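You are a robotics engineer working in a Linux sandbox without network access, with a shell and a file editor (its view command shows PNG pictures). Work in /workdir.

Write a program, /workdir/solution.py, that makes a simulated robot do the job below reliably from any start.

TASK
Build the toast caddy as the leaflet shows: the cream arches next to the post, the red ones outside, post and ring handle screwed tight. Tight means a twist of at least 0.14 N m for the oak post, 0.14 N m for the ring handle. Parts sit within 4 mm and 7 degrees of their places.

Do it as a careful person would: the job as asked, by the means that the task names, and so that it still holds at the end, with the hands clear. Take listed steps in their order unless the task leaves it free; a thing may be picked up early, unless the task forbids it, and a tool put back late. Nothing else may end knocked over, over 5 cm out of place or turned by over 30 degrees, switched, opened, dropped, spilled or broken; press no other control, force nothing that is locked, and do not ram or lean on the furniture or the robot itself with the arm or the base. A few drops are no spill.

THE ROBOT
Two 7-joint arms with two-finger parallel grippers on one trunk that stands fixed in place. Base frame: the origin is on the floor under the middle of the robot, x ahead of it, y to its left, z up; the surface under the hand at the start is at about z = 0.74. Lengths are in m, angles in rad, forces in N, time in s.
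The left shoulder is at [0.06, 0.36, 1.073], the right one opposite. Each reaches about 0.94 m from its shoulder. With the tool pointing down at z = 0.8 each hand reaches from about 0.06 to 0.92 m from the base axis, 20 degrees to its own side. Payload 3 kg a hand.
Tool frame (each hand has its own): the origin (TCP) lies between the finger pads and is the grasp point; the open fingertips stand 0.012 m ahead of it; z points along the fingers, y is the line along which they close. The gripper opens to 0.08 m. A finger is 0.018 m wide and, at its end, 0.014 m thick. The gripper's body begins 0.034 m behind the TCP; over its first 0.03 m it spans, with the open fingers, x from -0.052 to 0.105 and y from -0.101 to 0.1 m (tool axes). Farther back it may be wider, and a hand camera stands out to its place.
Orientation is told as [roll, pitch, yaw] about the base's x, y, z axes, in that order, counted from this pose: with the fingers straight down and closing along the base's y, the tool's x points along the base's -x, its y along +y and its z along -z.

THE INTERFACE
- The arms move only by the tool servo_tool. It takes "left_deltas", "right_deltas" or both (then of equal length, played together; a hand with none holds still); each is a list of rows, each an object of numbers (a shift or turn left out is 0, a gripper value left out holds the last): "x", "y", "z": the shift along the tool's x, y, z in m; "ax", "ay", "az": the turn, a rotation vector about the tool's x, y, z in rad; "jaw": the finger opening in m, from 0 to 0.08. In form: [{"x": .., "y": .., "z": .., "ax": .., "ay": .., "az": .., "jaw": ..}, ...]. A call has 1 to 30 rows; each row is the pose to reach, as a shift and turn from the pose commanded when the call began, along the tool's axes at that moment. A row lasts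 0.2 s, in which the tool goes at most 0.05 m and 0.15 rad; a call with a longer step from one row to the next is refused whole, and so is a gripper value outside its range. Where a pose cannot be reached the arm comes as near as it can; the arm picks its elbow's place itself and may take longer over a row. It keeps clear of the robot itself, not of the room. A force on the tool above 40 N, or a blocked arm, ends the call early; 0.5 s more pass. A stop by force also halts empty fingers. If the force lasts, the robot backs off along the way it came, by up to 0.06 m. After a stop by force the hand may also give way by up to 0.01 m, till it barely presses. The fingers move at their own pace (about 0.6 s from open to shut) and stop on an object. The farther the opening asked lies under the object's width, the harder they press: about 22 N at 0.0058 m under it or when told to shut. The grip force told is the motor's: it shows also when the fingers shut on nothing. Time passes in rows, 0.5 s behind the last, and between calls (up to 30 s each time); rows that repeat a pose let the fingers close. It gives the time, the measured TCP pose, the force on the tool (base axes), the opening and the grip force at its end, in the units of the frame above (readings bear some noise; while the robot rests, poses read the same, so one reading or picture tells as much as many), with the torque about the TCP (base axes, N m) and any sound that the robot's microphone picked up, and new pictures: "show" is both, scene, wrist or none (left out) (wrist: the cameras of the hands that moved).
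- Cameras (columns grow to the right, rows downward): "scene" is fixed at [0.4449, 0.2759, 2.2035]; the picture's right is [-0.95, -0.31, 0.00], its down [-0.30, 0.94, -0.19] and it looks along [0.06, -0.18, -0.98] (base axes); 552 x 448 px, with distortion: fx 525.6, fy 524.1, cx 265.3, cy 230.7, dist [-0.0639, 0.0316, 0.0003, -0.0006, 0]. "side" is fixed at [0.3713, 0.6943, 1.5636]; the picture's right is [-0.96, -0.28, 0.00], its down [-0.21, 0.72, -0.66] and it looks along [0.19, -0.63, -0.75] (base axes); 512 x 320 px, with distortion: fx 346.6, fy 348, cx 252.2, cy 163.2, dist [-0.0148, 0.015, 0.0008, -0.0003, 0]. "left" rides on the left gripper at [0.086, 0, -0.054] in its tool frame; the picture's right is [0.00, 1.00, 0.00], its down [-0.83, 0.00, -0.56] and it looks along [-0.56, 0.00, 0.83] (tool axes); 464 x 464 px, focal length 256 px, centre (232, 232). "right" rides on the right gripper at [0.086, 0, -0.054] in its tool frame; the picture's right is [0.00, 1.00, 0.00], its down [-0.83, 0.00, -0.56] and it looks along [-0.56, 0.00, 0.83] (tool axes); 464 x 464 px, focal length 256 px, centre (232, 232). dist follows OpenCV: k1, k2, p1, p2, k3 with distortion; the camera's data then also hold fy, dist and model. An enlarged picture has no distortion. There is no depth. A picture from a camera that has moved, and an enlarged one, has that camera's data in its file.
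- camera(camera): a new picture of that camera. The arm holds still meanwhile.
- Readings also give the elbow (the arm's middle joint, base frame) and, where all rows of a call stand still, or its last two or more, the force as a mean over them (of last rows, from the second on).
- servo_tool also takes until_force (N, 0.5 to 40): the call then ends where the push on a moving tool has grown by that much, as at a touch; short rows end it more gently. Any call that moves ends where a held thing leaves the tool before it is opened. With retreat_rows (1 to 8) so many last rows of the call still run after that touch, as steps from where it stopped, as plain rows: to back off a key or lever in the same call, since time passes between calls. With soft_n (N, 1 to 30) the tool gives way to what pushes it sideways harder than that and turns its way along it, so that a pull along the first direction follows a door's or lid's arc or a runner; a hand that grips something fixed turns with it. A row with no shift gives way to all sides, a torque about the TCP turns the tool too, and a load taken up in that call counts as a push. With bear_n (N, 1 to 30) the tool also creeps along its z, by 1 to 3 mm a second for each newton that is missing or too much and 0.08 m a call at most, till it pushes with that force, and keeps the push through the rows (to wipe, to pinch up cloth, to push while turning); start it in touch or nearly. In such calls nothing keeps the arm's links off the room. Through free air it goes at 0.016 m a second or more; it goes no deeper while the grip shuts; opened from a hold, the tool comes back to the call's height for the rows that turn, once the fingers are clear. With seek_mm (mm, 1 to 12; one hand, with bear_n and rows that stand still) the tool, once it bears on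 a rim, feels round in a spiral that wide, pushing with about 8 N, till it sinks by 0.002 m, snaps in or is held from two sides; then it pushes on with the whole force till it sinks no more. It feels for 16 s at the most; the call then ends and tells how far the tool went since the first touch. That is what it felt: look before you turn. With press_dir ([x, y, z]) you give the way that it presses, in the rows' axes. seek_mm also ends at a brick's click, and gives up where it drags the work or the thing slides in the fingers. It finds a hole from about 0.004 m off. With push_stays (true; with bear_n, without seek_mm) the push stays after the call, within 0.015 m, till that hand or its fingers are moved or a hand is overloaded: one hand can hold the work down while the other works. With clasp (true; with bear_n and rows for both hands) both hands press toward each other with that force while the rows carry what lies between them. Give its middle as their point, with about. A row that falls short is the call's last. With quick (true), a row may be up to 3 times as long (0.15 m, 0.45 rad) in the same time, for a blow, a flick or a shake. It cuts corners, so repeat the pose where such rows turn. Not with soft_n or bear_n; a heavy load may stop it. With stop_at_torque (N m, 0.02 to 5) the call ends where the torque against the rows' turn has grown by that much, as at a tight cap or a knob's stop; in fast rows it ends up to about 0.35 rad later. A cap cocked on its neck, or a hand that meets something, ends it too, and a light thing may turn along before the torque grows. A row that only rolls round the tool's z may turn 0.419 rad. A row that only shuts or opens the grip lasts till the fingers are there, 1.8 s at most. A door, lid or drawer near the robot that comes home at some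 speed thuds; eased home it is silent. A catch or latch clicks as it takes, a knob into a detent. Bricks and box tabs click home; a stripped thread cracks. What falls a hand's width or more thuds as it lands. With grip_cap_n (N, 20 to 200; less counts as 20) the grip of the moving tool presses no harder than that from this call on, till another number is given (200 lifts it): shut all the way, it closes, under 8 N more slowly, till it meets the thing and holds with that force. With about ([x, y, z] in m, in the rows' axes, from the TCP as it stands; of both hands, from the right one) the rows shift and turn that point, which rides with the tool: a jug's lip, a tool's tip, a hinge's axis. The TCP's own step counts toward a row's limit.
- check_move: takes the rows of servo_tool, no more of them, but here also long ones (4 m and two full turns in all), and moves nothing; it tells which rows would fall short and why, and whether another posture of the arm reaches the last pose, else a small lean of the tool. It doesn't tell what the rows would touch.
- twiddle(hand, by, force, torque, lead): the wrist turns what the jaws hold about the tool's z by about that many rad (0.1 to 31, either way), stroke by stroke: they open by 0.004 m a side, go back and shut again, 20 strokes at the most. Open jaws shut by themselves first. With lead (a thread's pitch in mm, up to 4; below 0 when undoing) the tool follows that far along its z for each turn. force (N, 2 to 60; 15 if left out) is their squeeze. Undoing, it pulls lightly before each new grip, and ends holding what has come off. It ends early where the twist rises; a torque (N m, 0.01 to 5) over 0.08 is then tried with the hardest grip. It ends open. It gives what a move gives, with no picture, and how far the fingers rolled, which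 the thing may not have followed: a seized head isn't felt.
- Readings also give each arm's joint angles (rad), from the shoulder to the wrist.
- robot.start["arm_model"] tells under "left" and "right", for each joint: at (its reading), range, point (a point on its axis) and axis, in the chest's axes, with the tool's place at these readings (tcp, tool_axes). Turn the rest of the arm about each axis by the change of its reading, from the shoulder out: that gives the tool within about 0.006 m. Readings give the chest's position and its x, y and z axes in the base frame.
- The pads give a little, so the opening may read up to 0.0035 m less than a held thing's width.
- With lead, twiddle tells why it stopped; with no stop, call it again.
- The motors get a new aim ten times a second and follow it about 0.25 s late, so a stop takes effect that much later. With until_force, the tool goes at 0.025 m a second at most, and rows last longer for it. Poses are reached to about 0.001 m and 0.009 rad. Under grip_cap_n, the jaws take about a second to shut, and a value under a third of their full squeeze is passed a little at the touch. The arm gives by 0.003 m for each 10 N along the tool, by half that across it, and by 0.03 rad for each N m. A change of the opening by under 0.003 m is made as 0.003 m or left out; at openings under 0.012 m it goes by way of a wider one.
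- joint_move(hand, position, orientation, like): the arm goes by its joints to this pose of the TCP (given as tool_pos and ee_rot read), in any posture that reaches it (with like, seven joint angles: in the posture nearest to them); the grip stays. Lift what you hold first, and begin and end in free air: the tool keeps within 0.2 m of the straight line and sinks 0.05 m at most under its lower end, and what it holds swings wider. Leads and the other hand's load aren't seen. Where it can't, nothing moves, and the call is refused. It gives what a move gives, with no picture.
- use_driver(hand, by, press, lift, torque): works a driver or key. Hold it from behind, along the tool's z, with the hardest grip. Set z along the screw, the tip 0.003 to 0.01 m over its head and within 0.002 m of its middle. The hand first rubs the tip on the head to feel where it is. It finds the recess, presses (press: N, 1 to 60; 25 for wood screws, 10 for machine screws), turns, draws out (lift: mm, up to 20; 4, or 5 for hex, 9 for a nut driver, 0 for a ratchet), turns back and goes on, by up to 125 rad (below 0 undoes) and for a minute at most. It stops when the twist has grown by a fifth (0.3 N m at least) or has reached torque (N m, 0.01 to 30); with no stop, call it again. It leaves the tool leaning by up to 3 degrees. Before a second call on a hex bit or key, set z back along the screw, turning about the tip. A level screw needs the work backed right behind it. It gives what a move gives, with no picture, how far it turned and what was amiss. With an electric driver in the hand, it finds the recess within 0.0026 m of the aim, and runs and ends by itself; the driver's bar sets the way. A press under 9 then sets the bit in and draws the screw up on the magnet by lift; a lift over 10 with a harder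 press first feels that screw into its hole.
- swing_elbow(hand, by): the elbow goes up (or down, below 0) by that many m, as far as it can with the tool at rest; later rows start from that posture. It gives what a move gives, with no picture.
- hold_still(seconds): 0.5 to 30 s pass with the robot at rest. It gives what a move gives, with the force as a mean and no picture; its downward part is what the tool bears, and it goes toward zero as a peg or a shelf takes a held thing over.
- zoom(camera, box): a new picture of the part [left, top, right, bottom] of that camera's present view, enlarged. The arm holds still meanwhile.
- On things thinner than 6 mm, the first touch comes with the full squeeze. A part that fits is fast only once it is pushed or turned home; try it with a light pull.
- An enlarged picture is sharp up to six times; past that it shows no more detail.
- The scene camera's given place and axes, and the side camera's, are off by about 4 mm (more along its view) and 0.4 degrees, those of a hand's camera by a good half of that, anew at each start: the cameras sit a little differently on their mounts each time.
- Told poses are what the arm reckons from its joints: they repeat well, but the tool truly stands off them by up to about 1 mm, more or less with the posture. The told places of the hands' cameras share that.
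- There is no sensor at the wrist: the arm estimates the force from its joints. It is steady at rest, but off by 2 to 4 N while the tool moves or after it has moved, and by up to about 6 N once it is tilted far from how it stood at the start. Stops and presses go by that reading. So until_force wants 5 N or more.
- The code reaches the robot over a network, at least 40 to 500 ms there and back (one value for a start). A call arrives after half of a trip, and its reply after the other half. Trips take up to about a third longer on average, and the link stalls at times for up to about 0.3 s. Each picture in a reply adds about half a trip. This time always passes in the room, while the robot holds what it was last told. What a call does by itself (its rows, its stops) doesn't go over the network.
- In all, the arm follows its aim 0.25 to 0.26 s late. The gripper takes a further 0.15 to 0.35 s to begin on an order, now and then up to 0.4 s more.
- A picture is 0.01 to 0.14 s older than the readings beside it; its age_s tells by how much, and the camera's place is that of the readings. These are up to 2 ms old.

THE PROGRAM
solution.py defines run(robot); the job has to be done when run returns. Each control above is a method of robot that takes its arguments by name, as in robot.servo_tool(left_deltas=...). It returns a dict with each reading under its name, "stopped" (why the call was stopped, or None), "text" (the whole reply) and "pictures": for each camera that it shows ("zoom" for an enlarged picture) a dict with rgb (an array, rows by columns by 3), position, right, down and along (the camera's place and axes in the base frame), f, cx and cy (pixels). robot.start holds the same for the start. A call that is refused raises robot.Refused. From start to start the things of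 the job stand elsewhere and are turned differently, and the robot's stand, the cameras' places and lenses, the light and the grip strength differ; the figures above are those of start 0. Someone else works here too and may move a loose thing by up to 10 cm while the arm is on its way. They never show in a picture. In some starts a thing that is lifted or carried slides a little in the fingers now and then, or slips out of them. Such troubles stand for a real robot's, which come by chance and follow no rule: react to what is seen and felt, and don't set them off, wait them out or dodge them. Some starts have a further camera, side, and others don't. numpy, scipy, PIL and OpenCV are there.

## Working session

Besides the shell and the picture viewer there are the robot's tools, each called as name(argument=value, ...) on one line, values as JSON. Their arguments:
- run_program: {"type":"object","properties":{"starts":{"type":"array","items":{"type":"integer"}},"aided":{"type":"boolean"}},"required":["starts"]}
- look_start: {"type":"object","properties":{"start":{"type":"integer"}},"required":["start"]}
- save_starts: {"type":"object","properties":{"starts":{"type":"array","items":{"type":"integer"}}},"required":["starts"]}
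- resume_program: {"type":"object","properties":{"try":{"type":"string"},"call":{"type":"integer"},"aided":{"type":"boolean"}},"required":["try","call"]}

Start 0 reads:
clock: 0.0
left_tool_pos: [0.5449, 0.1642, 1.0686]
left_ee_rot: [0.0, 0.0, 0.0]
left_force: [0.0, 0.0, 0.0]
left_ft_torque: [0.0, 0.0, 0.0]
left_gripper_width: 0.0801
left_grasp_force: 0.2
left_joint angles: [0.298, -0.07, 0.084, 2.159, 0.007, 1.052, 0.379]
left_elbow: [0.115, 0.336, 1.394]
right_tool_pos: [0.5478, -0.2533, 1.0843]
right_ee_rot: [0.0, 0.0, -0.002]
right_force: [0.0, 0.0, 0.0]
right_ft_torque: [0.0, 0.0, 0.0]
right_gripper_width: 0.0801
right_grasp_force: 0.0
right_joint angles: [0.113, -0.154, 0.098, 2.21, 0.017, 1.084, 0.202]
right_elbow: [0.0922, -0.348, 1.3981]
chest position: [-0.0, 0.0003, 1.0731]
chest axes: [[1.0, 0.0, 0.0], [0.0, 1.0, 0.0], [0.0, 0.0, 1.0]]
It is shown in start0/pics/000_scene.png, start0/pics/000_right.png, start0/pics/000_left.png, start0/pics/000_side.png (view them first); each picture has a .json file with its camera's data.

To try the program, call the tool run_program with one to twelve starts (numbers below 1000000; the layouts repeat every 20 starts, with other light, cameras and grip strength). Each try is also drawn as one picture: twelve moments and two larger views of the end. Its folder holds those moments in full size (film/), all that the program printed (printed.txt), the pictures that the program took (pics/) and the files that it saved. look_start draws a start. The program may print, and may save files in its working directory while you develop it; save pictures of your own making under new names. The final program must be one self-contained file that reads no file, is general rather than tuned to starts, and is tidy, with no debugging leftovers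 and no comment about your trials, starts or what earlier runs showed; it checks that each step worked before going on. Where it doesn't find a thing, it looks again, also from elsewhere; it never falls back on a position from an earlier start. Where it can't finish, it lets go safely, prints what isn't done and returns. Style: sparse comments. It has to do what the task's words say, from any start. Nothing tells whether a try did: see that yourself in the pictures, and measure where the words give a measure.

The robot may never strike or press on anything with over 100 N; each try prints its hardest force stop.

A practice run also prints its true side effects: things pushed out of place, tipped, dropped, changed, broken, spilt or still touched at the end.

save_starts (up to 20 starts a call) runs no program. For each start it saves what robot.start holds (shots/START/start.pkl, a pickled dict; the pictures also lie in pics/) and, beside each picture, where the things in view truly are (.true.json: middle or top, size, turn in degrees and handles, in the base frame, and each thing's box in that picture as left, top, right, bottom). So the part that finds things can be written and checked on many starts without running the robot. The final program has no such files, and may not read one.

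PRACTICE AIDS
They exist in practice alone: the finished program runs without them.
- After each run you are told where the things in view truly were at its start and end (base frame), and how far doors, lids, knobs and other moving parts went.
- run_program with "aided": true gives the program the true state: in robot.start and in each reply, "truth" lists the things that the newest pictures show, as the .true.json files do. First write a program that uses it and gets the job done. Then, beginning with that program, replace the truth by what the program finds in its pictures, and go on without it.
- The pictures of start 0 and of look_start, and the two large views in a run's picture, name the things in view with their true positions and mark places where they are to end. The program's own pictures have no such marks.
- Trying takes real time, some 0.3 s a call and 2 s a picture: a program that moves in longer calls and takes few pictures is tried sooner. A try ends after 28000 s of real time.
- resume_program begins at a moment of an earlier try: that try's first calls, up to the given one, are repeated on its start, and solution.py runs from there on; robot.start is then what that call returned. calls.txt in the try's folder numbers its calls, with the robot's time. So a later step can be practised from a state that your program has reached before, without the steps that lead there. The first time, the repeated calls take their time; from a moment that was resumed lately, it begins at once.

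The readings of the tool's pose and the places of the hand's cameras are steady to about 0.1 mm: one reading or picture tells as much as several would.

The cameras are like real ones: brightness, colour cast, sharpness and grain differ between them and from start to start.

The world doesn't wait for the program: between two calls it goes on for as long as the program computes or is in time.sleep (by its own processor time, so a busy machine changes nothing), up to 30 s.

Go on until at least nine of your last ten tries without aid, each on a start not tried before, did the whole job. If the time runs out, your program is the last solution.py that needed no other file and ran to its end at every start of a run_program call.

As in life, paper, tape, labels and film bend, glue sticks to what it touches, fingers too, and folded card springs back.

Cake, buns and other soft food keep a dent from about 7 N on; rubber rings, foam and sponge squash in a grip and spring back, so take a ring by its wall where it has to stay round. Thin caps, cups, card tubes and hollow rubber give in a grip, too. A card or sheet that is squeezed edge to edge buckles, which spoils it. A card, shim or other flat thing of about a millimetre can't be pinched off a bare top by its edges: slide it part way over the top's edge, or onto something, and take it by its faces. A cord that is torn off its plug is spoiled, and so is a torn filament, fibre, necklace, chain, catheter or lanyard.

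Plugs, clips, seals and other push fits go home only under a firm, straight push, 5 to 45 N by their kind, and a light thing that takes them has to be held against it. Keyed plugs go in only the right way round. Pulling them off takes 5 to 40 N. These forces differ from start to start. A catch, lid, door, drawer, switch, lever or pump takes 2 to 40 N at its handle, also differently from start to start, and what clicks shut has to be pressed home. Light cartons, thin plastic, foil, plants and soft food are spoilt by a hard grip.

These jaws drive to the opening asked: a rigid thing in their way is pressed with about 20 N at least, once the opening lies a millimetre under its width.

```bash
cd /workdir; ls -laR . | head -50; for f in start0/pics/*.json; do echo $f; cat $f; echo; done; nproc; free -g; python3 -c "import numpy, scipy, cv2, PIL; print(numpy.__version__, scipy.__version__, cv2.__version__, PIL.__version__)"; python3 --version
```

```text
.:
total 16
drwxr-xr-x  4 agent agent 4096 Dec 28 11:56 .
drwxr-xr-x 22 root  root  4096 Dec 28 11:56 ..
drwxr-xr-x  2 agent agent 4096 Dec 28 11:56 pics
drwxr-xr-x  3 agent agent 4096 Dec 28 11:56 start0

./pics:
total 8
drwxr-xr-x 2 agent agent 4096 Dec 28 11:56 .
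drwxr-xr-x 4 agent agent 4096 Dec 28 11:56 ..

./start0:
total 12
drwxr-xr-x 3 agent agent 4096 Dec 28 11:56 .
drwxr-xr-x 4 agent agent 4096 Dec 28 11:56 ..
drwxr-xr-x 2 agent agent 4096 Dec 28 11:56 pics

./start0/pics:
total 1292
drwxr-xr-x 2 agent agent   4096 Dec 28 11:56 .
drwxr-xr-x 3 agent agent   4096 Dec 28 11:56 ..
-rw-r--r-- 1 agent agent    194 Jan  1  1970 000_left.json
-rw-r--r-- 1 agent agent 310507 Jan  1  1970 000_left.png
-rw-r--r-- 1 agent agent    196 Jan  1  1970 000_right.json
-rw-r--r-- 1 agent agent 278662 Jan  1  1970 000_right.png
-rw-r--r-- 1 agent agent    278 Jan  1  1970 000_scene.json
-rw-r--r-- 1 agent agent 417524 Jan  1  1970 000_scene.png
-rw-r--r-- 1 agent agent    276 Jan  1  1970 000_side.json
-rw-r--r-- 1 agent agent 286151 Jan  1  1970 000_side.png
start0/pics/000_left.json
{"position": [0.4598, 0.1637, 1.1232], "right": [0.0003, 1.0, -0.0003], "down": [0.8271, -0.0, 0.5621], "along": [0.5621, -0.0004, -0.8271], "f": 256.1, "cx": 232.0, "cy": 232.0, "age_s": 0.027}
start0/pics/000_right.json
{"position": [0.4633, -0.2531, 1.1388], "right": [0.0019, 1.0, 0.0001], "down": [0.8269, -0.0016, 0.5622], "along": [0.5622, -0.001, -0.8269], "f": 256.1, "cx": 232.0, "cy": 232.0, "age_s": 0.028}
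start0/pics/000_scene.json
{"position": [0.4449, 0.2759, 2.2035], "right": [-0.9522, -0.3055, 0.0], "down": [-0.3001, 0.9352, -0.1882], "along": [0.0575, -0.1792, -0.9821], "f": 525.6, "cx": 265.3, "cy": 230.7, "fy": 524.1, "dist": [-0.0639, 0.0316, 0.0003, -0.0006, 0], "model": "radial", "age_s": 0.075}
start0/pics/000_side.json
{"position": [0.3713, 0.6943, 1.5636], "right": [-0.9594, -0.2821, 0.0], "down": [-0.2129, 0.724, -0.6561], "along": [0.1851, -0.6295, -0.7547], "f": 346.6, "cx": 252.2, "cy": 163.2, "fy": 348.0, "dist": [-0.0148, 0.015, 0.0008, -0.0003, 0], "model": "radial", "age_s": 0.077}
2
               total        used        free      shared  buff/cache   available
Mem:               3           0           3           0           0           3
Swap:              0           0           0
2.3.5 1.16.1 4.12.0 12.3.0
Python 3.13.15
```

View /workdir/start0/pics/000_scene.png

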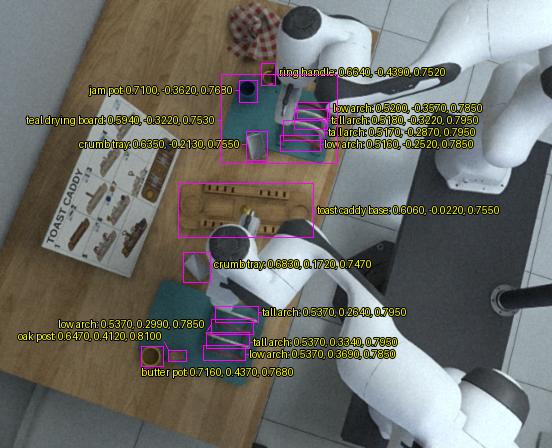

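View /workdir/start0/pics/000_right.png

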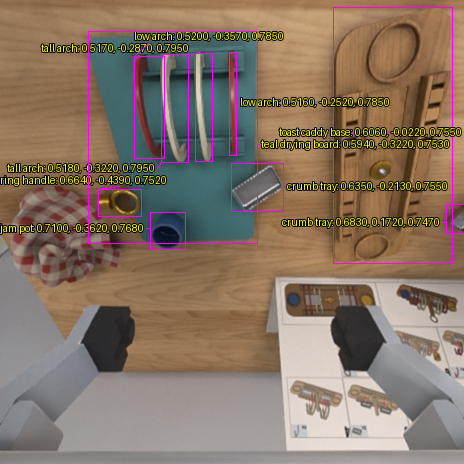

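View /workdir/start0/pics/000_left.png

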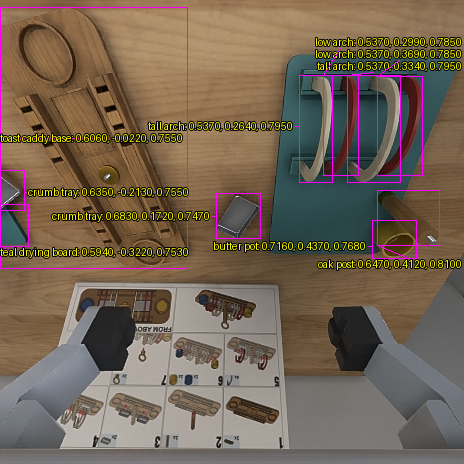

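View /workdir/start0/pics/000_side.png

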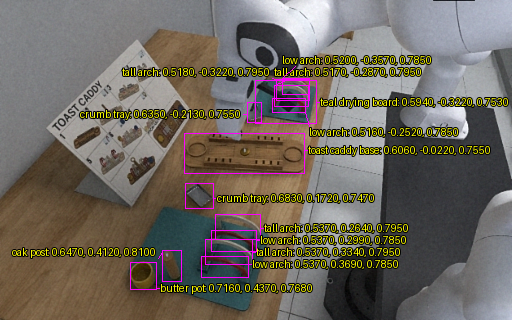

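save_starts(starts=[0,1,2,3,4,5,6,7,8,9,10,11,12,13,14,15,16,17,18,19])

```text
shots/0: start.pkl, pics/000_scene.true.json, pics/000_right.true.json, pics/000_left.true.json, pics/000_side.true.json
shots/1: start.pkl, pics/000_scene.true.json, pics/000_right.true.json, pics/000_left.true.json, pics/000_side.true.json
shots/2: start.pkl, pics/000_scene.true.json, pics/000_right.true.json, pics/000_left.true.json, pics/000_side.true.json
shots/3: start.pkl, pics/000_scene.true.json, pics/000_right.true.json, pics/000_left.true.json, pics/000_side.true.json
shots/4: start.pkl, pics/000_scene.true.json, pics/000_right.true.json, pics/000_left.true.json, pics/000_side.true.json
shots/5: start.pkl, pics/000_scene.true.json, pics/000_right.true.json, pics/000_left.true.json, pics/000_side.true.json
shots/6: start.pkl, pics/000_scene.true.json, pics/000_right.true.json, pics/000_left.true.json, pics/000_side.true.json
shots/7: start.pkl, pics/000_scene.true.json, pics/000_right.true.json, pics/000_left.true.json, pics/000_side.true.json
shots/8: start.pkl, pics/000_scene.true.json, pics/000_right.true.json, pics/000_left.true.json, pics/000_side.true.json
shots/9: start.pkl, pics/000_scene.true.json, pics/000_right.true.json, pics/000_left.true.json, pics/000_side.true.json
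shots/10: start.pkl, pics/000_scene.true.json, pics/000_right.true.json, pics/000_left.true.json, pics/000_side.true.json
shots/11: start.pkl, pics/000_scene.true.json, pics/000_right.true.json, pics/000_left.true.json, pics/000_side.true.json
shots/12: start.pkl, pics/000_scene.true.json, pics/000_right.true.json, pics/000_left.true.json, pics/000_side.true.json
shots/13: start.pkl, pics/000_scene.true.json, pics/000_right.true.json, pics/000_left.true.json, pics/000_side.true.json
shots/14: start.pkl, pics/000_scene.true.json, pics/000_right.true.json, pics/000_left.true.json, pics/000_side.true.json
shots/15: start.pkl, pics/000_scene.true.json, pics/000_right.true.json, pics/000_left.true.json, pics/000_side.true.json
shots/16: start.pkl, pics/000_scene.true.json, pics/000_right.true.json, pics/000_left.true.json, pics/000_side.true.json
shots/17: start.pkl, pics/000_scene.true.json, pics/000_right.true.json, pics/000_left.true.json, pics/000_side.true.json
shots/18: start.pkl, pics/000_scene.true.json, pics/000_right.true.json, pics/000_left.true.json, pics/000_side.true.json
shots/19: start.pkl, pics/000_scene.true.json, pics/000_right.true.json, pics/000_left.true.json, pics/000_side.true.json
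```

```bash
cd /workdir; ls shots/0 shots/0/pics; cat shots/0/pics/000_scene.true.json; echo; python3 -c "
import pickle
d=pickle.load(open('shots/0/start.pkl','rb'))
for k,v in d.items():
    if k=='pictures':
        for c,p in v.items():
            print(c,{a:(b if a!='rgb' else b.shape) for a,b in p.items()})
    else: print(repr(k),v)
"
```

```text
shots/0:
pics
start.pkl

shots/0/pics:
000_left.json
000_left.png
000_left.true.json
000_right.json
000_right.png
000_right.true.json
000_scene.json
000_scene.png
000_scene.true.json
000_side.json
000_side.png
000_side.true.json
{"time_s": 0.0, "things": [{"name": "toast caddy base", "centre": [0.606, -0.022, 0.755], "size": [0.376, 0.136, 0.03], "yaw": 12.0, "tilt": 0, "foot_top_z": [0.74, 0.77], "box": [178, 183, 313, 237]}, {"name": "tall arch", "centre": [0.537, 0.334, 0.795], "size": [0.005, 0.118, 0.095], "yaw": -90.0, "tilt": 0, "foot_top_z": [0.748, 0.843], "box": [206, 332, 249, 348]}, {"name": "tall arch", "centre": [0.537, 0.264, 0.795], "size": [0.005, 0.118, 0.095], "yaw": -90.0, "tilt": 0, "foot_top_z": [0.748, 0.843], "box": [215, 306, 258, 322]}, {"name": "low arch", "centre": [0.537, 0.369, 0.785], "size": [0.005, 0.118, 0.074], "yaw": -90.0, "tilt": 0, "foot_top_z": [0.748, 0.822], "box": [203, 345, 245, 360]}, {"name": "low arch", "centre": [0.537, 0.299, 0.785], "size": [0.005, 0.118, 0.074], "yaw": -90.0, "tilt": 0, "foot_top_z": [0.748, 0.822], "box": [211, 319, 253, 334]}, {"name": "tall arch", "centre": [0.517, -0.287, 0.795], "size": [0.005, 0.118, 0.095], "yaw": -88.0, "tilt": 0, "foot_top_z": [0.748, 0.843], "box": [283, 120, 324, 140]}, {"name": "tall arch", "centre": [0.518, -0.322, 0.795], "size": [0.005, 0.118, 0.095], "yaw": -88.0, "tilt": 0, "foot_top_z": [0.748, 0.843], "box": [294, 109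, 327, 129]}, {"name": "low arch", "centre": [0.516, -0.252, 0.785], "size": [0.005, 0.118, 0.074], "yaw": -88.0, "tilt": 0, "foot_top_z": [0.748, 0.822], "box": [280, 135, 320, 151]}, {"name": "low arch", "centre": [0.52, -0.357, 0.785], "size": [0.005, 0.118, 0.074], "yaw": -88.0, "tilt": 0, "foot_top_z": [0.748, 0.822], "box": [297, 102, 329, 118]}, {"name": "crumb tray", "centre": [0.683, 0.172, 0.747], "size": [0.074, 0.046, 0.015], "yaw": -29.0, "tilt": 0, "foot_top_z": [0.74, 0.755], "box": [183, 252, 210, 282]}, {"name": "butter pot", "centre": [0.716, 0.437, 0.768], "size": [0.052, 0.052, 0.04], "yaw": -101.0, "tilt": 0, "foot_top_z": [0.748, 0.788], "box": [141, 346, 163, 366]}, {"name": "crumb tray", "centre": [0.635, -0.213, 0.755], "size": [0.074, 0.046, 0.015], "yaw": 123.0, "tilt": 10, "foot_top_z": [0.74, 0.77], "box": [246, 131, 267, 160]}, {"name": "jam pot", "centre": [0.71, -0.362, 0.768], "size": [0.052, 0.052, 0.04], "yaw": -88.0, "tilt": 0, "foot_top_z": [0.748, 0.788], "box": [239, 80, 257, 102]}, {"name": "oak post", "centre": [0.647, 0.412, 0.81], "size": [0.025, 0.025, 0.124], "yaw": -90.0, "tilt": 0, "foot_top_z": [0.748, 0.872], "box": [168, 350, 186, 361]}, {"name": "ring handle", "centre": [0.664, -0.439, 0.752], "size": [0.052, 0.025, 0.066], "yaw": 178.0, "tilt": 91, "foot_top_z": [0.739, 0.765], "box": [261, 63, 275, 85]}, {"name": "teal drying board", "centre": [0.594, -0.322, 0.753], "size": [0.21, 0.31, 0.026], "yaw": -88.0, "tilt": 0, "foot_top_z": [0.74, 0.766], "box": [221, 74, 337, 163]}]}
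'stopped' None
'text' clock: 0.0
left_tool_pos: [0.5449, 0.1642, 1.0686]
left_ee_rot: [0.0, 0.0, 0.0]
left_force: [0.0, 0.0, 0.0]
left_ft_torque: [0.0, 0.0, 0.0]
left_gripper_width: 0.0801
left_grasp_force: 0.2
left_joint angles: [0.298, -0.07, 0.084, 2.159, 0.007, 1.052, 0.379]
left_elbow: [0.115, 0.336, 1.394]
right_tool_pos: [0.5478, -0.2533, 1.0843]
right_ee_rot: [0.0, 0.0, -0.002]
right_force: [0.0, 0.0, 0.0]
right_ft_torque: [0.0, 0.0, 0.0]
right_gripper_width: 0.0801
right_grasp_force: 0.0
right_joint angles: [0.113, -0.154, 0.098, 2.21, 0.017, 1.084, 0.202]
right_elbow: [0.0922, -0.348, 1.3981]
chest position: [-0.0, 0.0003, 1.0731]
chest axes: [[1.0, 0.0, 0.0], [0.0, 1.0, 0.0], [0.0, 0.0, 1.0]]
'clock' 0.0
'left_tool_pos' [0.5449, 0.1642, 1.0686]
'left_ee_rot' [0.0, 0.0, 0.0]
'left_force' [0.0, 0.0, 0.0]
'left_ft_torque' [0.0, 0.0, 0.0]
'left_gripper_width' 0.0801
'left_grasp_force' 0.2
'left_joint angles' [0.298, -0.07, 0.084, 2.159, 0.007, 1.052, 0.379]
'left_elbow' [0.115, 0.336, 1.394]
'right_tool_pos' [0.5478, -0.2533, 1.0843]
'right_ee_rot' [0.0, 0.0, -0.002]
'right_force' [0.0, 0.0, 0.0]
'right_ft_torque' [0.0, 0.0, 0.0]
'right_gripper_width' 0.0801
'right_grasp_force' 0.0
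'right_joint angles' [0.113, -0.154, 0.098, 2.21, 0.017, 1.084, 0.202]
'right_elbow' [0.0922, -0.348, 1.3981]
'chest position' [-0.0, 0.0003, 1.0731]
'chest axes' [[1.0, 0.0, 0.0], [0.0, 1.0, 0.0], [0.0, 0.0, 1.0]]
scene {'position': array([0.4449, 0.2759, 2.2035]), 'right': array([-0.9522, -0.3055,  0.    ]), 'down': array([-0.3001,  0.9352, -0.1882]), 'along': array([ 0.0575, -0.1792, -0.9821]), 'f': 525.6, 'cx': 265.3, 'cy': 230.7, 'fy': 524.1, 'dist': array([-0.0639,  0.0316,  0.0003, -0.0006,  0.    ]), 'model': 'radial', 'age_s': 0.075, 'rgb': (448, 552, 3)}
right {'position': array([ 0.4633, -0.2531,  1.1388]), 'right': array([1.9e-03, 1.0e+00, 1.0e-04]), 'down': array([ 0.8269, -0.0016,  0.5622]), 'along': array([ 0.5622, -0.001 , -0.8269]), 'f': 256.1, 'cx': 232.0, 'cy': 232.0, 'age_s': 0.028, 'rgb': (464, 464, 3)}
left {'position': array([0.4598, 0.1637, 1.1232]), 'right': array([ 3.e-04,  1.e+00, -3.e-04]), 'down': array([ 0.8271, -0.    ,  0.5621]), 'along': array([ 5.621e-01, -4.000e-04, -8.271e-01]), 'f': 256.1, 'cx': 232.0, 'cy': 232.0, 'age_s': 0.027, 'rgb': (464, 464, 3)}
side {'position': array([0.3713, 0.6943, 1.5636]), 'right': array([-0.9594, -0.2821,  0.    ]), 'down': array([-0.2129,  0.724 , -0.6561]), 'along': array([ 0.1851, -0.6295, -0.7547]), 'f': 346.6, 'cx': 252.2, 'cy': 163.2, 'fy': 348.0, 'dist': array([-0.0148,  0.015 ,  0.0008, -0.0003,  0.    ]), 'model': 'radial', 'age_s': 0.077, 'rgb': (320, 512, 3)}
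'arm_model' {'left': {'at': [0.29915, -0.06981, 0.08325, 2.15845, 0.00663, 1.05243, 0.37909], 'range': [[-2.86234, 2.86234], [-1.72788, 1.72788], [-2.86234, 2.86234], [0.10472, 3.03687], [-2.86234, 2.86234], [-0.57596, 3.12414], [-3.64774, 2.07694]], 'point': [[0.06, 0.36, 0.0], [0.06, 0.36, 0.0], [0.039, 0.3665, 0.3152], [0.1153, 0.3358, 0.321], [0.463, 0.1967, 0.2025], [0.463, 0.1967, 0.2025], [0.5448, 0.1642, 0.0955]], 'axis': [[0.0, 0.0, -1.0], [0.2948, 0.9556, 0.0], [0.0666, -0.0205, -0.9976], [0.373, 0.9278, 0.0058], [-0.8071, 0.3214, 0.4952], [0.3699, 0.9291, 0.0], [-0.0003, 0.0001, 1.0]], 'slides': [False, False, False, False, False, False, False], 'tcp': [0.5448, 0.1642, -0.0045], 'tool_axes': [[-1.0, -0.0001, -0.0003], [-0.0001, 1.0, -0.0001], [0.0003, -0.0001, -1.0]]}, 'right': {'at': [0.11275, -0.15359, 0.09844, 2.21011, 0.01745, 1.0842, 0.20333], 'range': [[-2.86234, 2.86234], [-1.72788, 1.72788], [-2.86234, 2.86234], [0.10472, 3.03687], [-2.86234, 2.86234], [-0.57596, 3.12414], [-3.64774, 2.07694]], 'point': [[0.06, -0.36, 0.0], [0.06, -0.36, 0.0], [0.012, -0.3654, 0.3123], [0.0917, -0.3483, 0.3248], [0.4617, -0.271, 0.2182], [0.4617, -0.271, 0.2182], [0.548, -0.2533, 0.1113]], 'axis': [[0.0, 0.0, 1.0], [-0.1125, 0.9937, 0.0], [-0.152, -0.0172, 0.9882], [-0.2084, 0.9779, -0.015], [0.866, 0.1774, -0.4675], [-0.2005, 0.9797, 0.0004], [0.0001, 0.0004, -1.0]], 'slides': [False, False, False, False, False, False, False], 'tcp': [0.548, -0.2533, 0.0113], 'tool_axes': [[-1.0, 0.0015, -0.0001], [0.0015, 1.0, 0.0004], [0.0001, 0.0004, -1.0]]}}
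```

```bash
cd /workdir; mkdir -p dev; cat > dev/truth.py <<'E'
import json,glob,pickle,numpy as np
def truth(s):
    out=[]
    for f in sorted(glob.glob(f'/workdir/shots/{s}/pics/*.true.json')):
        for t in json.load(open(f))['things']:
            if not any(o['name']==t['name'] and o['centre']==t['centre'] for o in out): out.append(t)
    return out
if __name__=='__main__':
    for s in range(20):
        d=pickle.load(open(f'/workdir/shots/{s}/start.pkl','rb'))
        print('==',s,list(d['pictures']),d['left_tool_pos'],d['right_tool_pos'],d['chest position'], d['pictures']['scene']['position'])
        for t in sorted(truth(s),key=lambda t:(t['name'],t['centre'][1])):
            if 'arch' in t['name'] and s>2: continue
            print('  ',t['name'][:12],t['centre'],t['size'] if s<2 or 'base' in t['name'] else '',t['yaw'],t['tilt'],t['foot_top_z'],{k:v for k,v in t.items() if k not in('name','centre','size','yaw','tilt','foot_top_z','box')} or '')
E
python3 dev/truth.py
```

```text
== 0 ['scene', 'right', 'left', 'side'] [0.5449, 0.1642, 1.0686] [0.5478, -0.2533, 1.0843] [-0.0, 0.0003, 1.0731] [0.4449 0.2759 2.2035]
   butter pot [0.716, 0.437, 0.768] [0.052, 0.052, 0.04] -101.0 0 [0.748, 0.788] 
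   crumb tray [0.635, -0.213, 0.755] [0.074, 0.046, 0.015] 123.0 10 [0.74, 0.77] 
   crumb tray [0.683, 0.172, 0.747] [0.074, 0.046, 0.015] -29.0 0 [0.74, 0.755] 
   jam pot [0.71, -0.362, 0.768] [0.052, 0.052, 0.04] -88.0 0 [0.748, 0.788] 
   low arch [0.52, -0.357, 0.785] [0.005, 0.118, 0.074] -88.0 0 [0.748, 0.822] 
   low arch [0.516, -0.252, 0.785] [0.005, 0.118, 0.074] -88.0 0 [0.748, 0.822] 
   low arch [0.537, 0.299, 0.785] [0.005, 0.118, 0.074] -90.0 0 [0.748, 0.822] 
   low arch [0.537, 0.369, 0.785] [0.005, 0.118, 0.074] -90.0 0 [0.748, 0.822] 
   oak post [0.647, 0.412, 0.81] [0.025, 0.025, 0.124] -90.0 0 [0.748, 0.872] 
   ring handle [0.664, -0.439, 0.752] [0.052, 0.025, 0.066] 178.0 91 [0.739, 0.765] 
   tall arch [0.518, -0.322, 0.795] [0.005, 0.118, 0.095] -88.0 0 [0.748, 0.843] 
   tall arch [0.517, -0.287, 0.795] [0.005, 0.118, 0.095] -88.0 0 [0.748, 0.843] 
   tall arch [0.537, 0.264, 0.795] [0.005, 0.118, 0.095] -90.0 0 [0.748, 0.843] 
   tall arch [0.537, 0.334, 0.795] [0.005, 0.118, 0.095] -90.0 0 [0.748, 0.843] 
   teal drying  [0.594, -0.322, 0.753] [0.21, 0.31, 0.026] -88.0 0 [0.74, 0.766] 
   toast caddy  [0.606, -0.022, 0.755] [0.376, 0.136, 0.03] 12.0 0 [0.74, 0.77] 
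== 1 ['scene', 'right', 'left', 'side'] [0.6362, 0.2225, 1.0785] [0.5658, -0.3278, 1.0923] [0.0002, 0.0002, 1.0731] [0.5323 0.1756 2.2337]
   butter pot [0.402, 0.387, 0.768] [0.052, 0.052, 0.04] -171.0 0 [0.748, 0.788] 
   crumb tray [0.634, -0.332, 0.755] [0.074, 0.046, 0.015] -111.0 0 [0.748, 0.763] 
   crumb tray [0.664, 0.301, 0.755] [0.074, 0.046, 0.015] -20.0 0 [0.748, 0.763] 
   jam pot [0.66, -0.42, 0.768] [0.052, 0.052, 0.04] -90.0 0 [0.748, 0.788] 
   low arch [0.47, -0.407, 0.785] [0.005, 0.118, 0.074] -90.0 0 [0.748, 0.822] 
   low arch [0.47, -0.302, 0.785] [0.005, 0.118, 0.074] -90.0 0 [0.748, 0.822] 
   low arch [0.469, 0.267, 0.785] [0.005, 0.118, 0.074] -92.0 0 [0.748, 0.822] 
   low arch [0.472, 0.337, 0.785] [0.005, 0.118, 0.074] -92.0 0 [0.748, 0.822] 
   oak post [0.583, 0.375, 0.81] [0.025, 0.025, 0.124] -92.0 0 [0.748, 0.872] 
   ring handle [0.638, -0.491, 0.754] [0.052, 0.025, 0.066] -33.0 111 [0.729, 0.778] 
   tall arch [0.47, -0.372, 0.795] [0.005, 0.118, 0.095] -90.0 0 [0.748, 0.843] 
   tall arch [0.47, -0.337, 0.795] [0.005, 0.118, 0.095] -90.0 0 [0.748, 0.843] 
   tall arch [0.467, 0.232, 0.795] [0.005, 0.118, 0.095] -92.0 0 [0.748, 0.843] 
   tall arch [0.47, 0.302, 0.795] [0.005, 0.118, 0.095] -92.0 0 [0.748, 0.843] 
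   teal drying  [0.545, -0.375, 0.753] [0.21, 0.31, 0.026] -90.0 0 [0.74, 0.766] 
   toast caddy  [0.552, -0.03, 0.755] [0.376, 0.136, 0.03] 107.0 0 [0.74, 0.77] 
== 2 ['scene', 'right', 'left', 'side'] [0.5568, 0.2484, 0.9839] [0.5414, -0.1992, 1.0586] [-0.0, 0.0, 1.0729] [0.6304 0.3898 1.7864]
   butter pot [0.756, 0.353, 0.768]  19.0 0 [0.748, 0.788] 
   crumb tray [0.658, -0.214, 0.755]  -151.0 0 [0.748, 0.763] 
   crumb tray [0.659, 0.357, 0.755]  -85.0 0 [0.748, 0.763] 
   jam pot [0.71, -0.32, 0.768]  -90.0 0 [0.748, 0.788] 
   low arch [0.52, -0.307, 0.785]  -90.0 0 [0.748, 0.822] 
   low arch [0.52, -0.202, 0.785]  -90.0 0 [0.748, 0.822] 
   low arch [0.528, 0.351, 0.785]  -85.0 0 [0.748, 0.822] 
   low arch [0.522, 0.421, 0.785]  -85.0 0 [0.748, 0.822] 
   oak post [0.627, 0.474, 0.81]  -85.0 0 [0.748, 0.872] 
   ring handle [0.61, -0.358, 0.757]  -111.0 101 [0.738, 0.776] 
   tall arch [0.52, -0.272, 0.795]  -90.0 0 [0.748, 0.843] 
   tall arch [0.52, -0.237, 0.795]  -90.0 0 [0.748, 0.843] 
   tall arch [0.532, 0.316, 0.795]  -85.0 0 [0.748, 0.843] 
   tall arch [0.525, 0.386, 0.795]  -85.0 0 [0.748, 0.843] 
   teal drying  [0.599, 0.396, 0.753]  -85.0 0 [0.74, 0.766] 
   toast caddy  [0.644, 0.06, 0.755] [0.376, 0.136, 0.03] -103.0 0 [0.74, 0.77] 
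== 3 ['scene', 'right', 'left', 'side'] [0.49, 0.2296, 1.0026] [0.5945, -0.153, 1.0534] [0.0, 0.0, 1.0731] [ 0.0455 -0.0299  1.8301]
   butter pot [0.578, 0.466, 0.768]  31.0 0 [0.748, 0.788] 
   crumb tray [0.522, -0.242, 0.755]  -16.0 0 [0.748, 0.763] 
   crumb tray [0.478, 0.336, 0.755]  -123.0 0 [0.748, 0.763] 
   jam pot [0.56, -0.32, 0.768]  -90.0 0 [0.748, 0.788] 
   oak post [0.478, 0.452, 0.81]  -91.0 0 [0.748, 0.872] 
   ring handle [0.452, -0.428, 0.749]  146.0 101 [0.73, 0.768] 
   teal drying  [0.441, 0.378, 0.753]  -91.0 0 [0.74, 0.766] 
   toast caddy  [0.55, 0.057, 0.755] [0.376, 0.136, 0.03] 82.0 0 [0.74, 0.77] 
== 4 ['scene', 'right', 'left', 'side'] [0.5025, 0.228, 1.0158] [0.5717, -0.2841, 1.0534] [0.0001, -0.0001, 1.073] [ 0.6968 -0.0074  1.8774]
   butter pot [0.556, 0.412, 0.768]  -97.0 0 [0.748, 0.788] 
   crumb tray [0.685, -0.283, 0.755]  -56.0 0 [0.748, 0.763] 
   crumb tray [0.671, 0.336, 0.755]  138.0 0 [0.748, 0.763] 
   jam pot [0.71, -0.37, 0.768]  -90.0 0 [0.748, 0.788] 
   oak post [0.627, 0.409, 0.81]  -86.0 0 [0.748, 0.872] 
   ring handle [0.565, -0.504, 0.749]  -95.0 101 [0.73, 0.768] 
   teal drying  [0.598, 0.332, 0.753]  -86.0 0 [0.74, 0.766] 
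   toast caddy  [0.61, 0.004, 0.755] [0.376, 0.136, 0.03] 140.0 0 [0.74, 0.77] 
== 5 ['scene', 'right', 'left', 'side'] [0.4693, 0.2458, 1.0494] [0.5423, -0.2137, 1.0284] [0.0001, -0.0, 1.073] [0.7368 0.1507 1.8425]
   butter pot [0.484, 0.494, 0.765]  -40.0 13 [0.737, 0.793] 
   crumb tray [0.676, -0.198, 0.755]  -150.0 0 [0.748, 0.763] 
   crumb tray [0.685, 0.298, 0.755]  117.0 0 [0.748, 0.763] 
   jam pot [0.71, -0.32, 0.768]  -90.0 0 [0.748, 0.788] 
   oak post [0.63, 0.45, 0.81]  -90.0 0 [0.748, 0.872] 
   ring handle [0.544, -0.357, 0.757]  -107.0 101 [0.738, 0.776] 
   teal drying  [0.595, -0.275, 0.753]  -90.0 0 [0.74, 0.766] 
   toast caddy  [0.63, 0.05, 0.755] [0.376, 0.136, 0.03] -90.0 0 [0.74, 0.77] 
== 6 ['scene', 'right', 'left', 'side'] [0.486, 0.2885, 1.0039] [0.6287, -0.2165, 1.0903] [-0.0002, 0.0001, 1.073] [0.6274 0.3445 2.1649]
   butter pot [0.687, 0.359, 0.768]  -146.0 0 [0.748, 0.788] 
   crumb tray [0.6, -0.23, 0.755]  -90.0 0 [0.748, 0.763] 
   crumb tray [0.591, 0.29, 0.755]  98.0 0 [0.748, 0.763] 
   jam pot [0.495, -0.141, 0.76]  -15.0 0 [0.74, 0.78] 
   oak post [0.593, 0.441, 0.81]  -96.0 0 [0.748, 0.872] 
   ring handle [0.55, -0.365, 0.76]  116.0 91 [0.747, 0.773] 
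   teal drying  [0.55, 0.37, 0.753]  -96.0 0 [0.74, 0.766] 
   toast caddy  [0.562, 0.045, 0.755] [0.376, 0.136, 0.03] 5.0 0 [0.74, 0.77] 
== 7 ['scene', 'right', 'left', 'side'] [0.5201, 0.2738, 1.0204] [0.6465, -0.1607, 1.0315] [0.0002, -0.0001, 1.0729] [0.5249 0.3475 1.8368]
   butter pot [0.603, 0.515, 0.768]  -119.0 0 [0.748, 0.788] 
   crumb tray [0.534, -0.219, 0.755]  -75.0 0 [0.748, 0.763] 
   crumb tray [0.571, 0.333, 0.755]  6.0 0 [0.748, 0.763] 
   jam pot [0.612, -0.27, 0.768]  -91.0 0 [0.748, 0.788] 
   oak post [0.53, 0.5, 0.81]  -90.0 0 [0.748, 0.872] 
   ring handle [0.532, -0.323, 0.757]  165.0 81 [0.733, 0.781] 
   teal drying  [0.495, 0.425, 0.753]  -90.0 0 [0.74, 0.766] 
   toast caddy  [0.569, 0.09, 0.755] [0.376, 0.136, 0.03] -88.0 0 [0.74, 0.77] 
== 8 ['scene', 'right', 'left', 'side'] [0.5433, 0.1595, 1.0327] [0.604, -0.3477, 1.0691] [-0.0002, -0.0001, 1.0728] [ 0.3953 -0.3738  1.8899]
   butter pot [0.59, 0.134, 0.768]  7.0 0 [0.748, 0.788] 
   crumb tray [0.537, -0.348, 0.755]  0.0 0 [0.748, 0.763] 
   crumb tray [0.567, 0.21, 0.755]  166.0 0 [0.748, 0.763] 
   jam pot [0.556, -0.456, 0.768]  -89.0 0 [0.748, 0.788] 
   oak post [0.468, 0.297, 0.81]  -85.0 0 [0.748, 0.872] 
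   ring handle [0.341, -0.529, 0.752]  173.0 91 [0.739, 0.765] 
   teal drying  [0.44, 0.219, 0.753]  -85.0 0 [0.74, 0.766] 
   toast caddy  [0.48, -0.1, 0.755] [0.376, 0.136, 0.03] -90.0 0 [0.74, 0.77] 
== 9 ['scene', 'right', 'left', 'side'] [0.5711, 0.2056, 1.0085] [0.5192, -0.2191, 1.0653] [-0.0001, -0.0001, 1.0732] [ 0.4408 -0.3204  1.8003]
   butter pot [0.817, 0.331, 0.767]  -65.0 18 [0.736, 0.797] 
   crumb tray [0.75, -0.308, 0.755]  153.0 0 [0.748, 0.763] 
   crumb tray [0.751, 0.207, 0.755]  85.0 0 [0.748, 0.763] 
   jam pot [0.757, -0.403, 0.768]  -90.0 0 [0.748, 0.788] 
   oak post [0.691, 0.355, 0.81]  -95.0 0 [0.748, 0.872] 
   ring handle [0.683, -0.444, 0.757]  -146.0 101 [0.738, 0.776] 
   teal drying  [0.649, 0.284, 0.753]  -95.0 0 [0.74, 0.766] 
   toast caddy  [0.674, -0.042, 0.755] [0.376, 0.136, 0.03] -89.0 0 [0.74, 0.77] 
== 10 ['scene', 'right', 'left', 'side'] [0.5829, 0.3827, 1.0794] [0.6104, -0.1301, 1.0078] [0.0001, -0.0001, 1.0731] [ 0.2839 -0.1582  2.1543]
   butter pot [0.77, 0.544, 0.765]  126.0 14 [0.737, 0.793] 
   crumb tray [0.734, -0.174, 0.755]  36.0 0 [0.748, 0.763] 
   crumb tray [0.771, 0.399, 0.755]  -169.0 0 [0.748, 0.763] 
   jam pot [0.758, -0.271, 0.768]  -92.0 0 [0.748, 0.788] 
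   oak post [0.68, 0.5, 0.81]  -90.0 0 [0.748, 0.872] 
   ring handle [0.582, -0.307, 0.757]  -99.0 101 [0.738, 0.776] 
   teal drying  [0.645, -0.221, 0.753]  -92.0 0 [0.74, 0.766] 
   toast caddy  [0.671, 0.103, 0.755] [0.376, 0.136, 0.03] 133.0 0 [0.74, 0.77] 
== 11 ['scene', 'right', 'left', 'side'] [0.5319, 0.1456, 1.0298] [0.4967, -0.2226, 1.0706] [0.0001, 0.0, 1.0731] [ 0.7494 -0.0641  1.8567]
   butter pot [0.564, 0.374, 0.768]  -98.0 0 [0.748, 0.788] 
   crumb tray [0.694, -0.245, 0.753]  -120.0 8 [0.74, 0.767] 
   crumb tray [0.732, 0.26, 0.755]  158.0 0 [0.748, 0.763] 
   jam pot [0.748, -0.386, 0.768]  -114.0 0 [0.748, 0.788] 
   oak post [0.688, 0.366, 0.81]  -90.0 0 [0.748, 0.872] 
   ring handle [0.646, -0.477, 0.754]  15.0 111 [0.729, 0.778] 
   teal drying  [0.654, 0.291, 0.753]  -90.0 0 [0.74, 0.766] 
   toast caddy  [0.658, -0.054, 0.755] [0.376, 0.136, 0.03] 179.0 0 [0.74, 0.77] 
== 12 ['scene', 'right', 'left', 'side'] [0.5595, 0.2258, 1.0347] [0.4833, -0.238, 1.0657] [-0.0001, -0.0001, 1.0728] [0.64   0.275  1.8673]
   butter pot [0.752, 0.265, 0.76]  -163.0 0 [0.74, 0.78] 
   crumb tray [0.69, -0.207, 0.755]  129.0 0 [0.748, 0.763] 
   crumb tray [0.632, 0.213, 0.747]  -143.0 0 [0.74, 0.755] 
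   jam pot [0.693, -0.307, 0.768]  64.0 0 [0.748, 0.788] 
   oak post [0.642, 0.479, 0.81]  -90.0 0 [0.748, 0.872] 
   ring handle [0.643, -0.38, 0.757]  -178.0 82 [0.733, 0.78] 
   teal drying  [0.607, 0.404, 0.753]  -90.0 0 [0.74, 0.766] 
   toast caddy  [0.596, -0.004, 0.755] [0.376, 0.136, 0.03] 160.0 0 [0.74, 0.77] 
== 13 ['scene', 'right', 'left', 'side'] [0.5891, 0.1888, 1.0387] [0.5501, -0.2658, 1.0148] [0.0, -0.0, 1.0729] [ 0.0903 -0.0925  1.8373]
   butter pot [0.627, 0.445, 0.765]  -55.0 13 [0.737, 0.793] 
   crumb tray [0.577, -0.269, 0.755]  -52.0 0 [0.748, 0.763] 
   crumb tray [0.55, 0.322, 0.755]  -74.0 0 [0.748, 0.763] 
   jam pot [0.556, -0.366, 0.768]  -93.0 0 [0.748, 0.788] 
   oak post [0.53, 0.4, 0.81]  -90.0 0 [0.748, 0.872] 
   ring handle [0.46, -0.461, 0.751]  27.0 106 [0.73, 0.773] 
   teal drying  [0.495, -0.325, 0.753]  -90.0 0 [0.74, 0.766] 
   toast caddy  [0.566, 0.003, 0.755] [0.376, 0.136, 0.03] -77.0 0 [0.74, 0.77] 
== 14 ['scene', 'right', 'left', 'side'] [0.4815, 0.0588, 1.0441] [0.4913, -0.2913, 1.0248] [0.0001, 0.0, 1.0731] [ 0.8486 -0.2636  2.1767]
   butter pot [0.594, 0.307, 0.768]  34.0 0 [0.748, 0.788] 
   crumb tray [0.594, -0.354, 0.755]  161.0 0 [0.748, 0.763] 
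   crumb tray [0.62, 0.204, 0.755]  148.0 0 [0.748, 0.763] 
   jam pot [0.601, -0.445, 0.768]  83.0 0 [0.748, 0.788] 
   oak post [0.526, 0.316, 0.81]  -87.0 0 [0.748, 0.872] 
   ring handle [0.484, -0.592, 0.749]  148.0 101 [0.73, 0.768] 
   teal drying  [0.495, -0.425, 0.753]  -90.0 0 [0.74, 0.766] 
   toast caddy  [0.546, -0.095, 0.755] [0.376, 0.136, 0.03] -102.0 0 [0.74, 0.77] 
== 15 ['scene', 'right', 'left', 'side'] [0.5285, 0.2662, 0.985] [0.5168, -0.1392, 1.0449] [0.0, -0.0, 1.0729] [0.3875 0.3639 1.8528]
   butter pot [0.686, 0.443, 0.768]  30.0 0 [0.748, 0.788] 
   crumb tray [0.64, -0.151, 0.755]  150.0 0 [0.748, 0.763] 
   crumb tray [0.594, 0.338, 0.755]  169.0 0 [0.748, 0.763] 
   jam pot [0.635, -0.253, 0.768]  177.0 0 [0.748, 0.788] 
   oak post [0.58, 0.505, 0.81]  -89.0 0 [0.748, 0.872] 
   ring handle [0.521, -0.332, 0.752]  174.0 91 [0.739, 0.765] 
   teal drying  [0.546, 0.429, 0.753]  -89.0 0 [0.74, 0.766] 
   toast caddy  [0.569, 0.091, 0.755] [0.376, 0.136, 0.03] -90.0 0 [0.74, 0.77] 
== 16 ['scene', 'right', 'left', 'side'] [0.4809, 0.0648, 1.0032] [0.486, -0.2777, 1.0208] [0.0001, 0.0, 1.073] [ 0.7222 -0.1955  2.1913]
   butter pot [0.689, 0.18, 0.768]  62.0 0 [0.748, 0.788] 
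   crumb tray [0.6, -0.38, 0.755]  -90.0 0 [0.748, 0.763] 
   crumb tray [0.61, 0.218, 0.755]  -116.0 0 [0.748, 0.763] 
   jam pot [0.66, -0.47, 0.768]  -90.0 0 [0.748, 0.788] 
   oak post [0.589, 0.31, 0.81]  -94.0 0 [0.748, 0.872] 
   ring handle [0.529, -0.561, 0.749]  -94.0 101 [0.73, 0.768] 
   teal drying  [0.548, 0.238, 0.753]  -94.0 0 [0.74, 0.766] 
   toast caddy  [0.547, -0.103, 0.755] [0.376, 0.136, 0.03] -113.0 0 [0.74, 0.77] 
== 17 ['scene', 'right', 'left', 'side'] [0.4639, 0.2837, 1.0254] [0.6049, -0.1407, 0.9904] [-0.0, -0.0001, 1.073] [ 0.4193 -0.1947  1.8137]
   butter pot [0.58, 0.475, 0.765]  -168.0 14 [0.739, 0.791] 
   crumb tray [0.531, -0.141, 0.752]  -23.0 7 [0.74, 0.764] 
   crumb tray [0.737, 0.33, 0.755]  -81.0 0 [0.748, 0.763] 
   jam pot [0.76, -0.32, 0.768]  -90.0 0 [0.748, 0.788] 
   oak post [0.665, 0.445, 0.81]  -81.0 0 [0.748, 0.872] 
   ring handle [0.655, -0.356, 0.757]  -135.0 101 [0.738, 0.776] 
   teal drying  [0.645, -0.275, 0.753]  -90.0 0 [0.74, 0.766] 
   toast caddy  [0.655, 0.119, 0.755] [0.376, 0.136, 0.03] 4.0 0 [0.74, 0.77] 
== 18 ['scene', 'right', 'left', 'side'] [0.6278, 0.1648, 1.0363] [0.5289, -0.2766, 1.0549] [0.0, 0.0001, 1.073] [ 0.72   -0.2139  1.8519]
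   butter pot [0.735, 0.341, 0.768]  -14.0 0 [0.748, 0.788] 
   crumb tray [0.611, -0.261, 0.755]  -50.0 0 [0.748, 0.763] 
   crumb tray [0.724, 0.193, 0.755]  -170.0 0 [0.748, 0.763] 
   jam pot [0.689, -0.352, 0.768]  113.0 0 [0.748, 0.788] 
   oak post [0.63, 0.35, 0.81]  -90.0 0 [0.748, 0.872] 
   ring handle [0.525, -0.509, 0.749]  107.0 101 [0.73, 0.768] 
   teal drying  [0.595, 0.275, 0.753]  -90.0 0 [0.74, 0.766] 
   toast caddy  [0.597, -0.013, 0.755] [0.376, 0.136, 0.03] 166.0 0 [0.74, 0.77] 
== 19 ['scene', 'right', 'left', 'side'] [0.4996, 0.1786, 1.0629] [0.5804, -0.2812, 0.9995] [-0.0, 0.0001, 1.0731] [ 0.3619 -0.3891  1.8189]
   butter pot [0.759, 0.256, 0.766]  162.0 15 [0.738, 0.794] 
   crumb tray [0.709, -0.315, 0.755]  -59.0 0 [0.748, 0.763] 
   crumb tray [0.633, 0.282, 0.755]  -109.0 0 [0.748, 0.763] 
   jam pot [0.71, -0.42, 0.768]  -90.0 0 [0.748, 0.788] 
   oak post [0.629, 0.362, 0.81]  -91.0 0 [0.748, 0.872] 
   ring handle [0.539, -0.487, 0.754]  36.0 111 [0.729, 0.779] 
   teal drying  [0.595, -0.375, 0.753]  -90.0 0 [0.74, 0.766] 
   toast caddy  [0.598, -0.044, 0.755] [0.376, 0.136, 0.03] -113.0 0 [0.74, 0.77] 
```

```bash
cd /workdir; python3 -c "
from PIL import Image
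for k in range(2):
  W=Image.new('RGB',(552*4,448*3))
  for i in range(10):
    s=k*10+i
    W.paste(Image.open(f'shots/{s}/pics/000_scene.png'),(552*(i%4),448*(i//4)))
  W.save(f'dev/scenes{k}.png')
"
```

```text
(no output)
```

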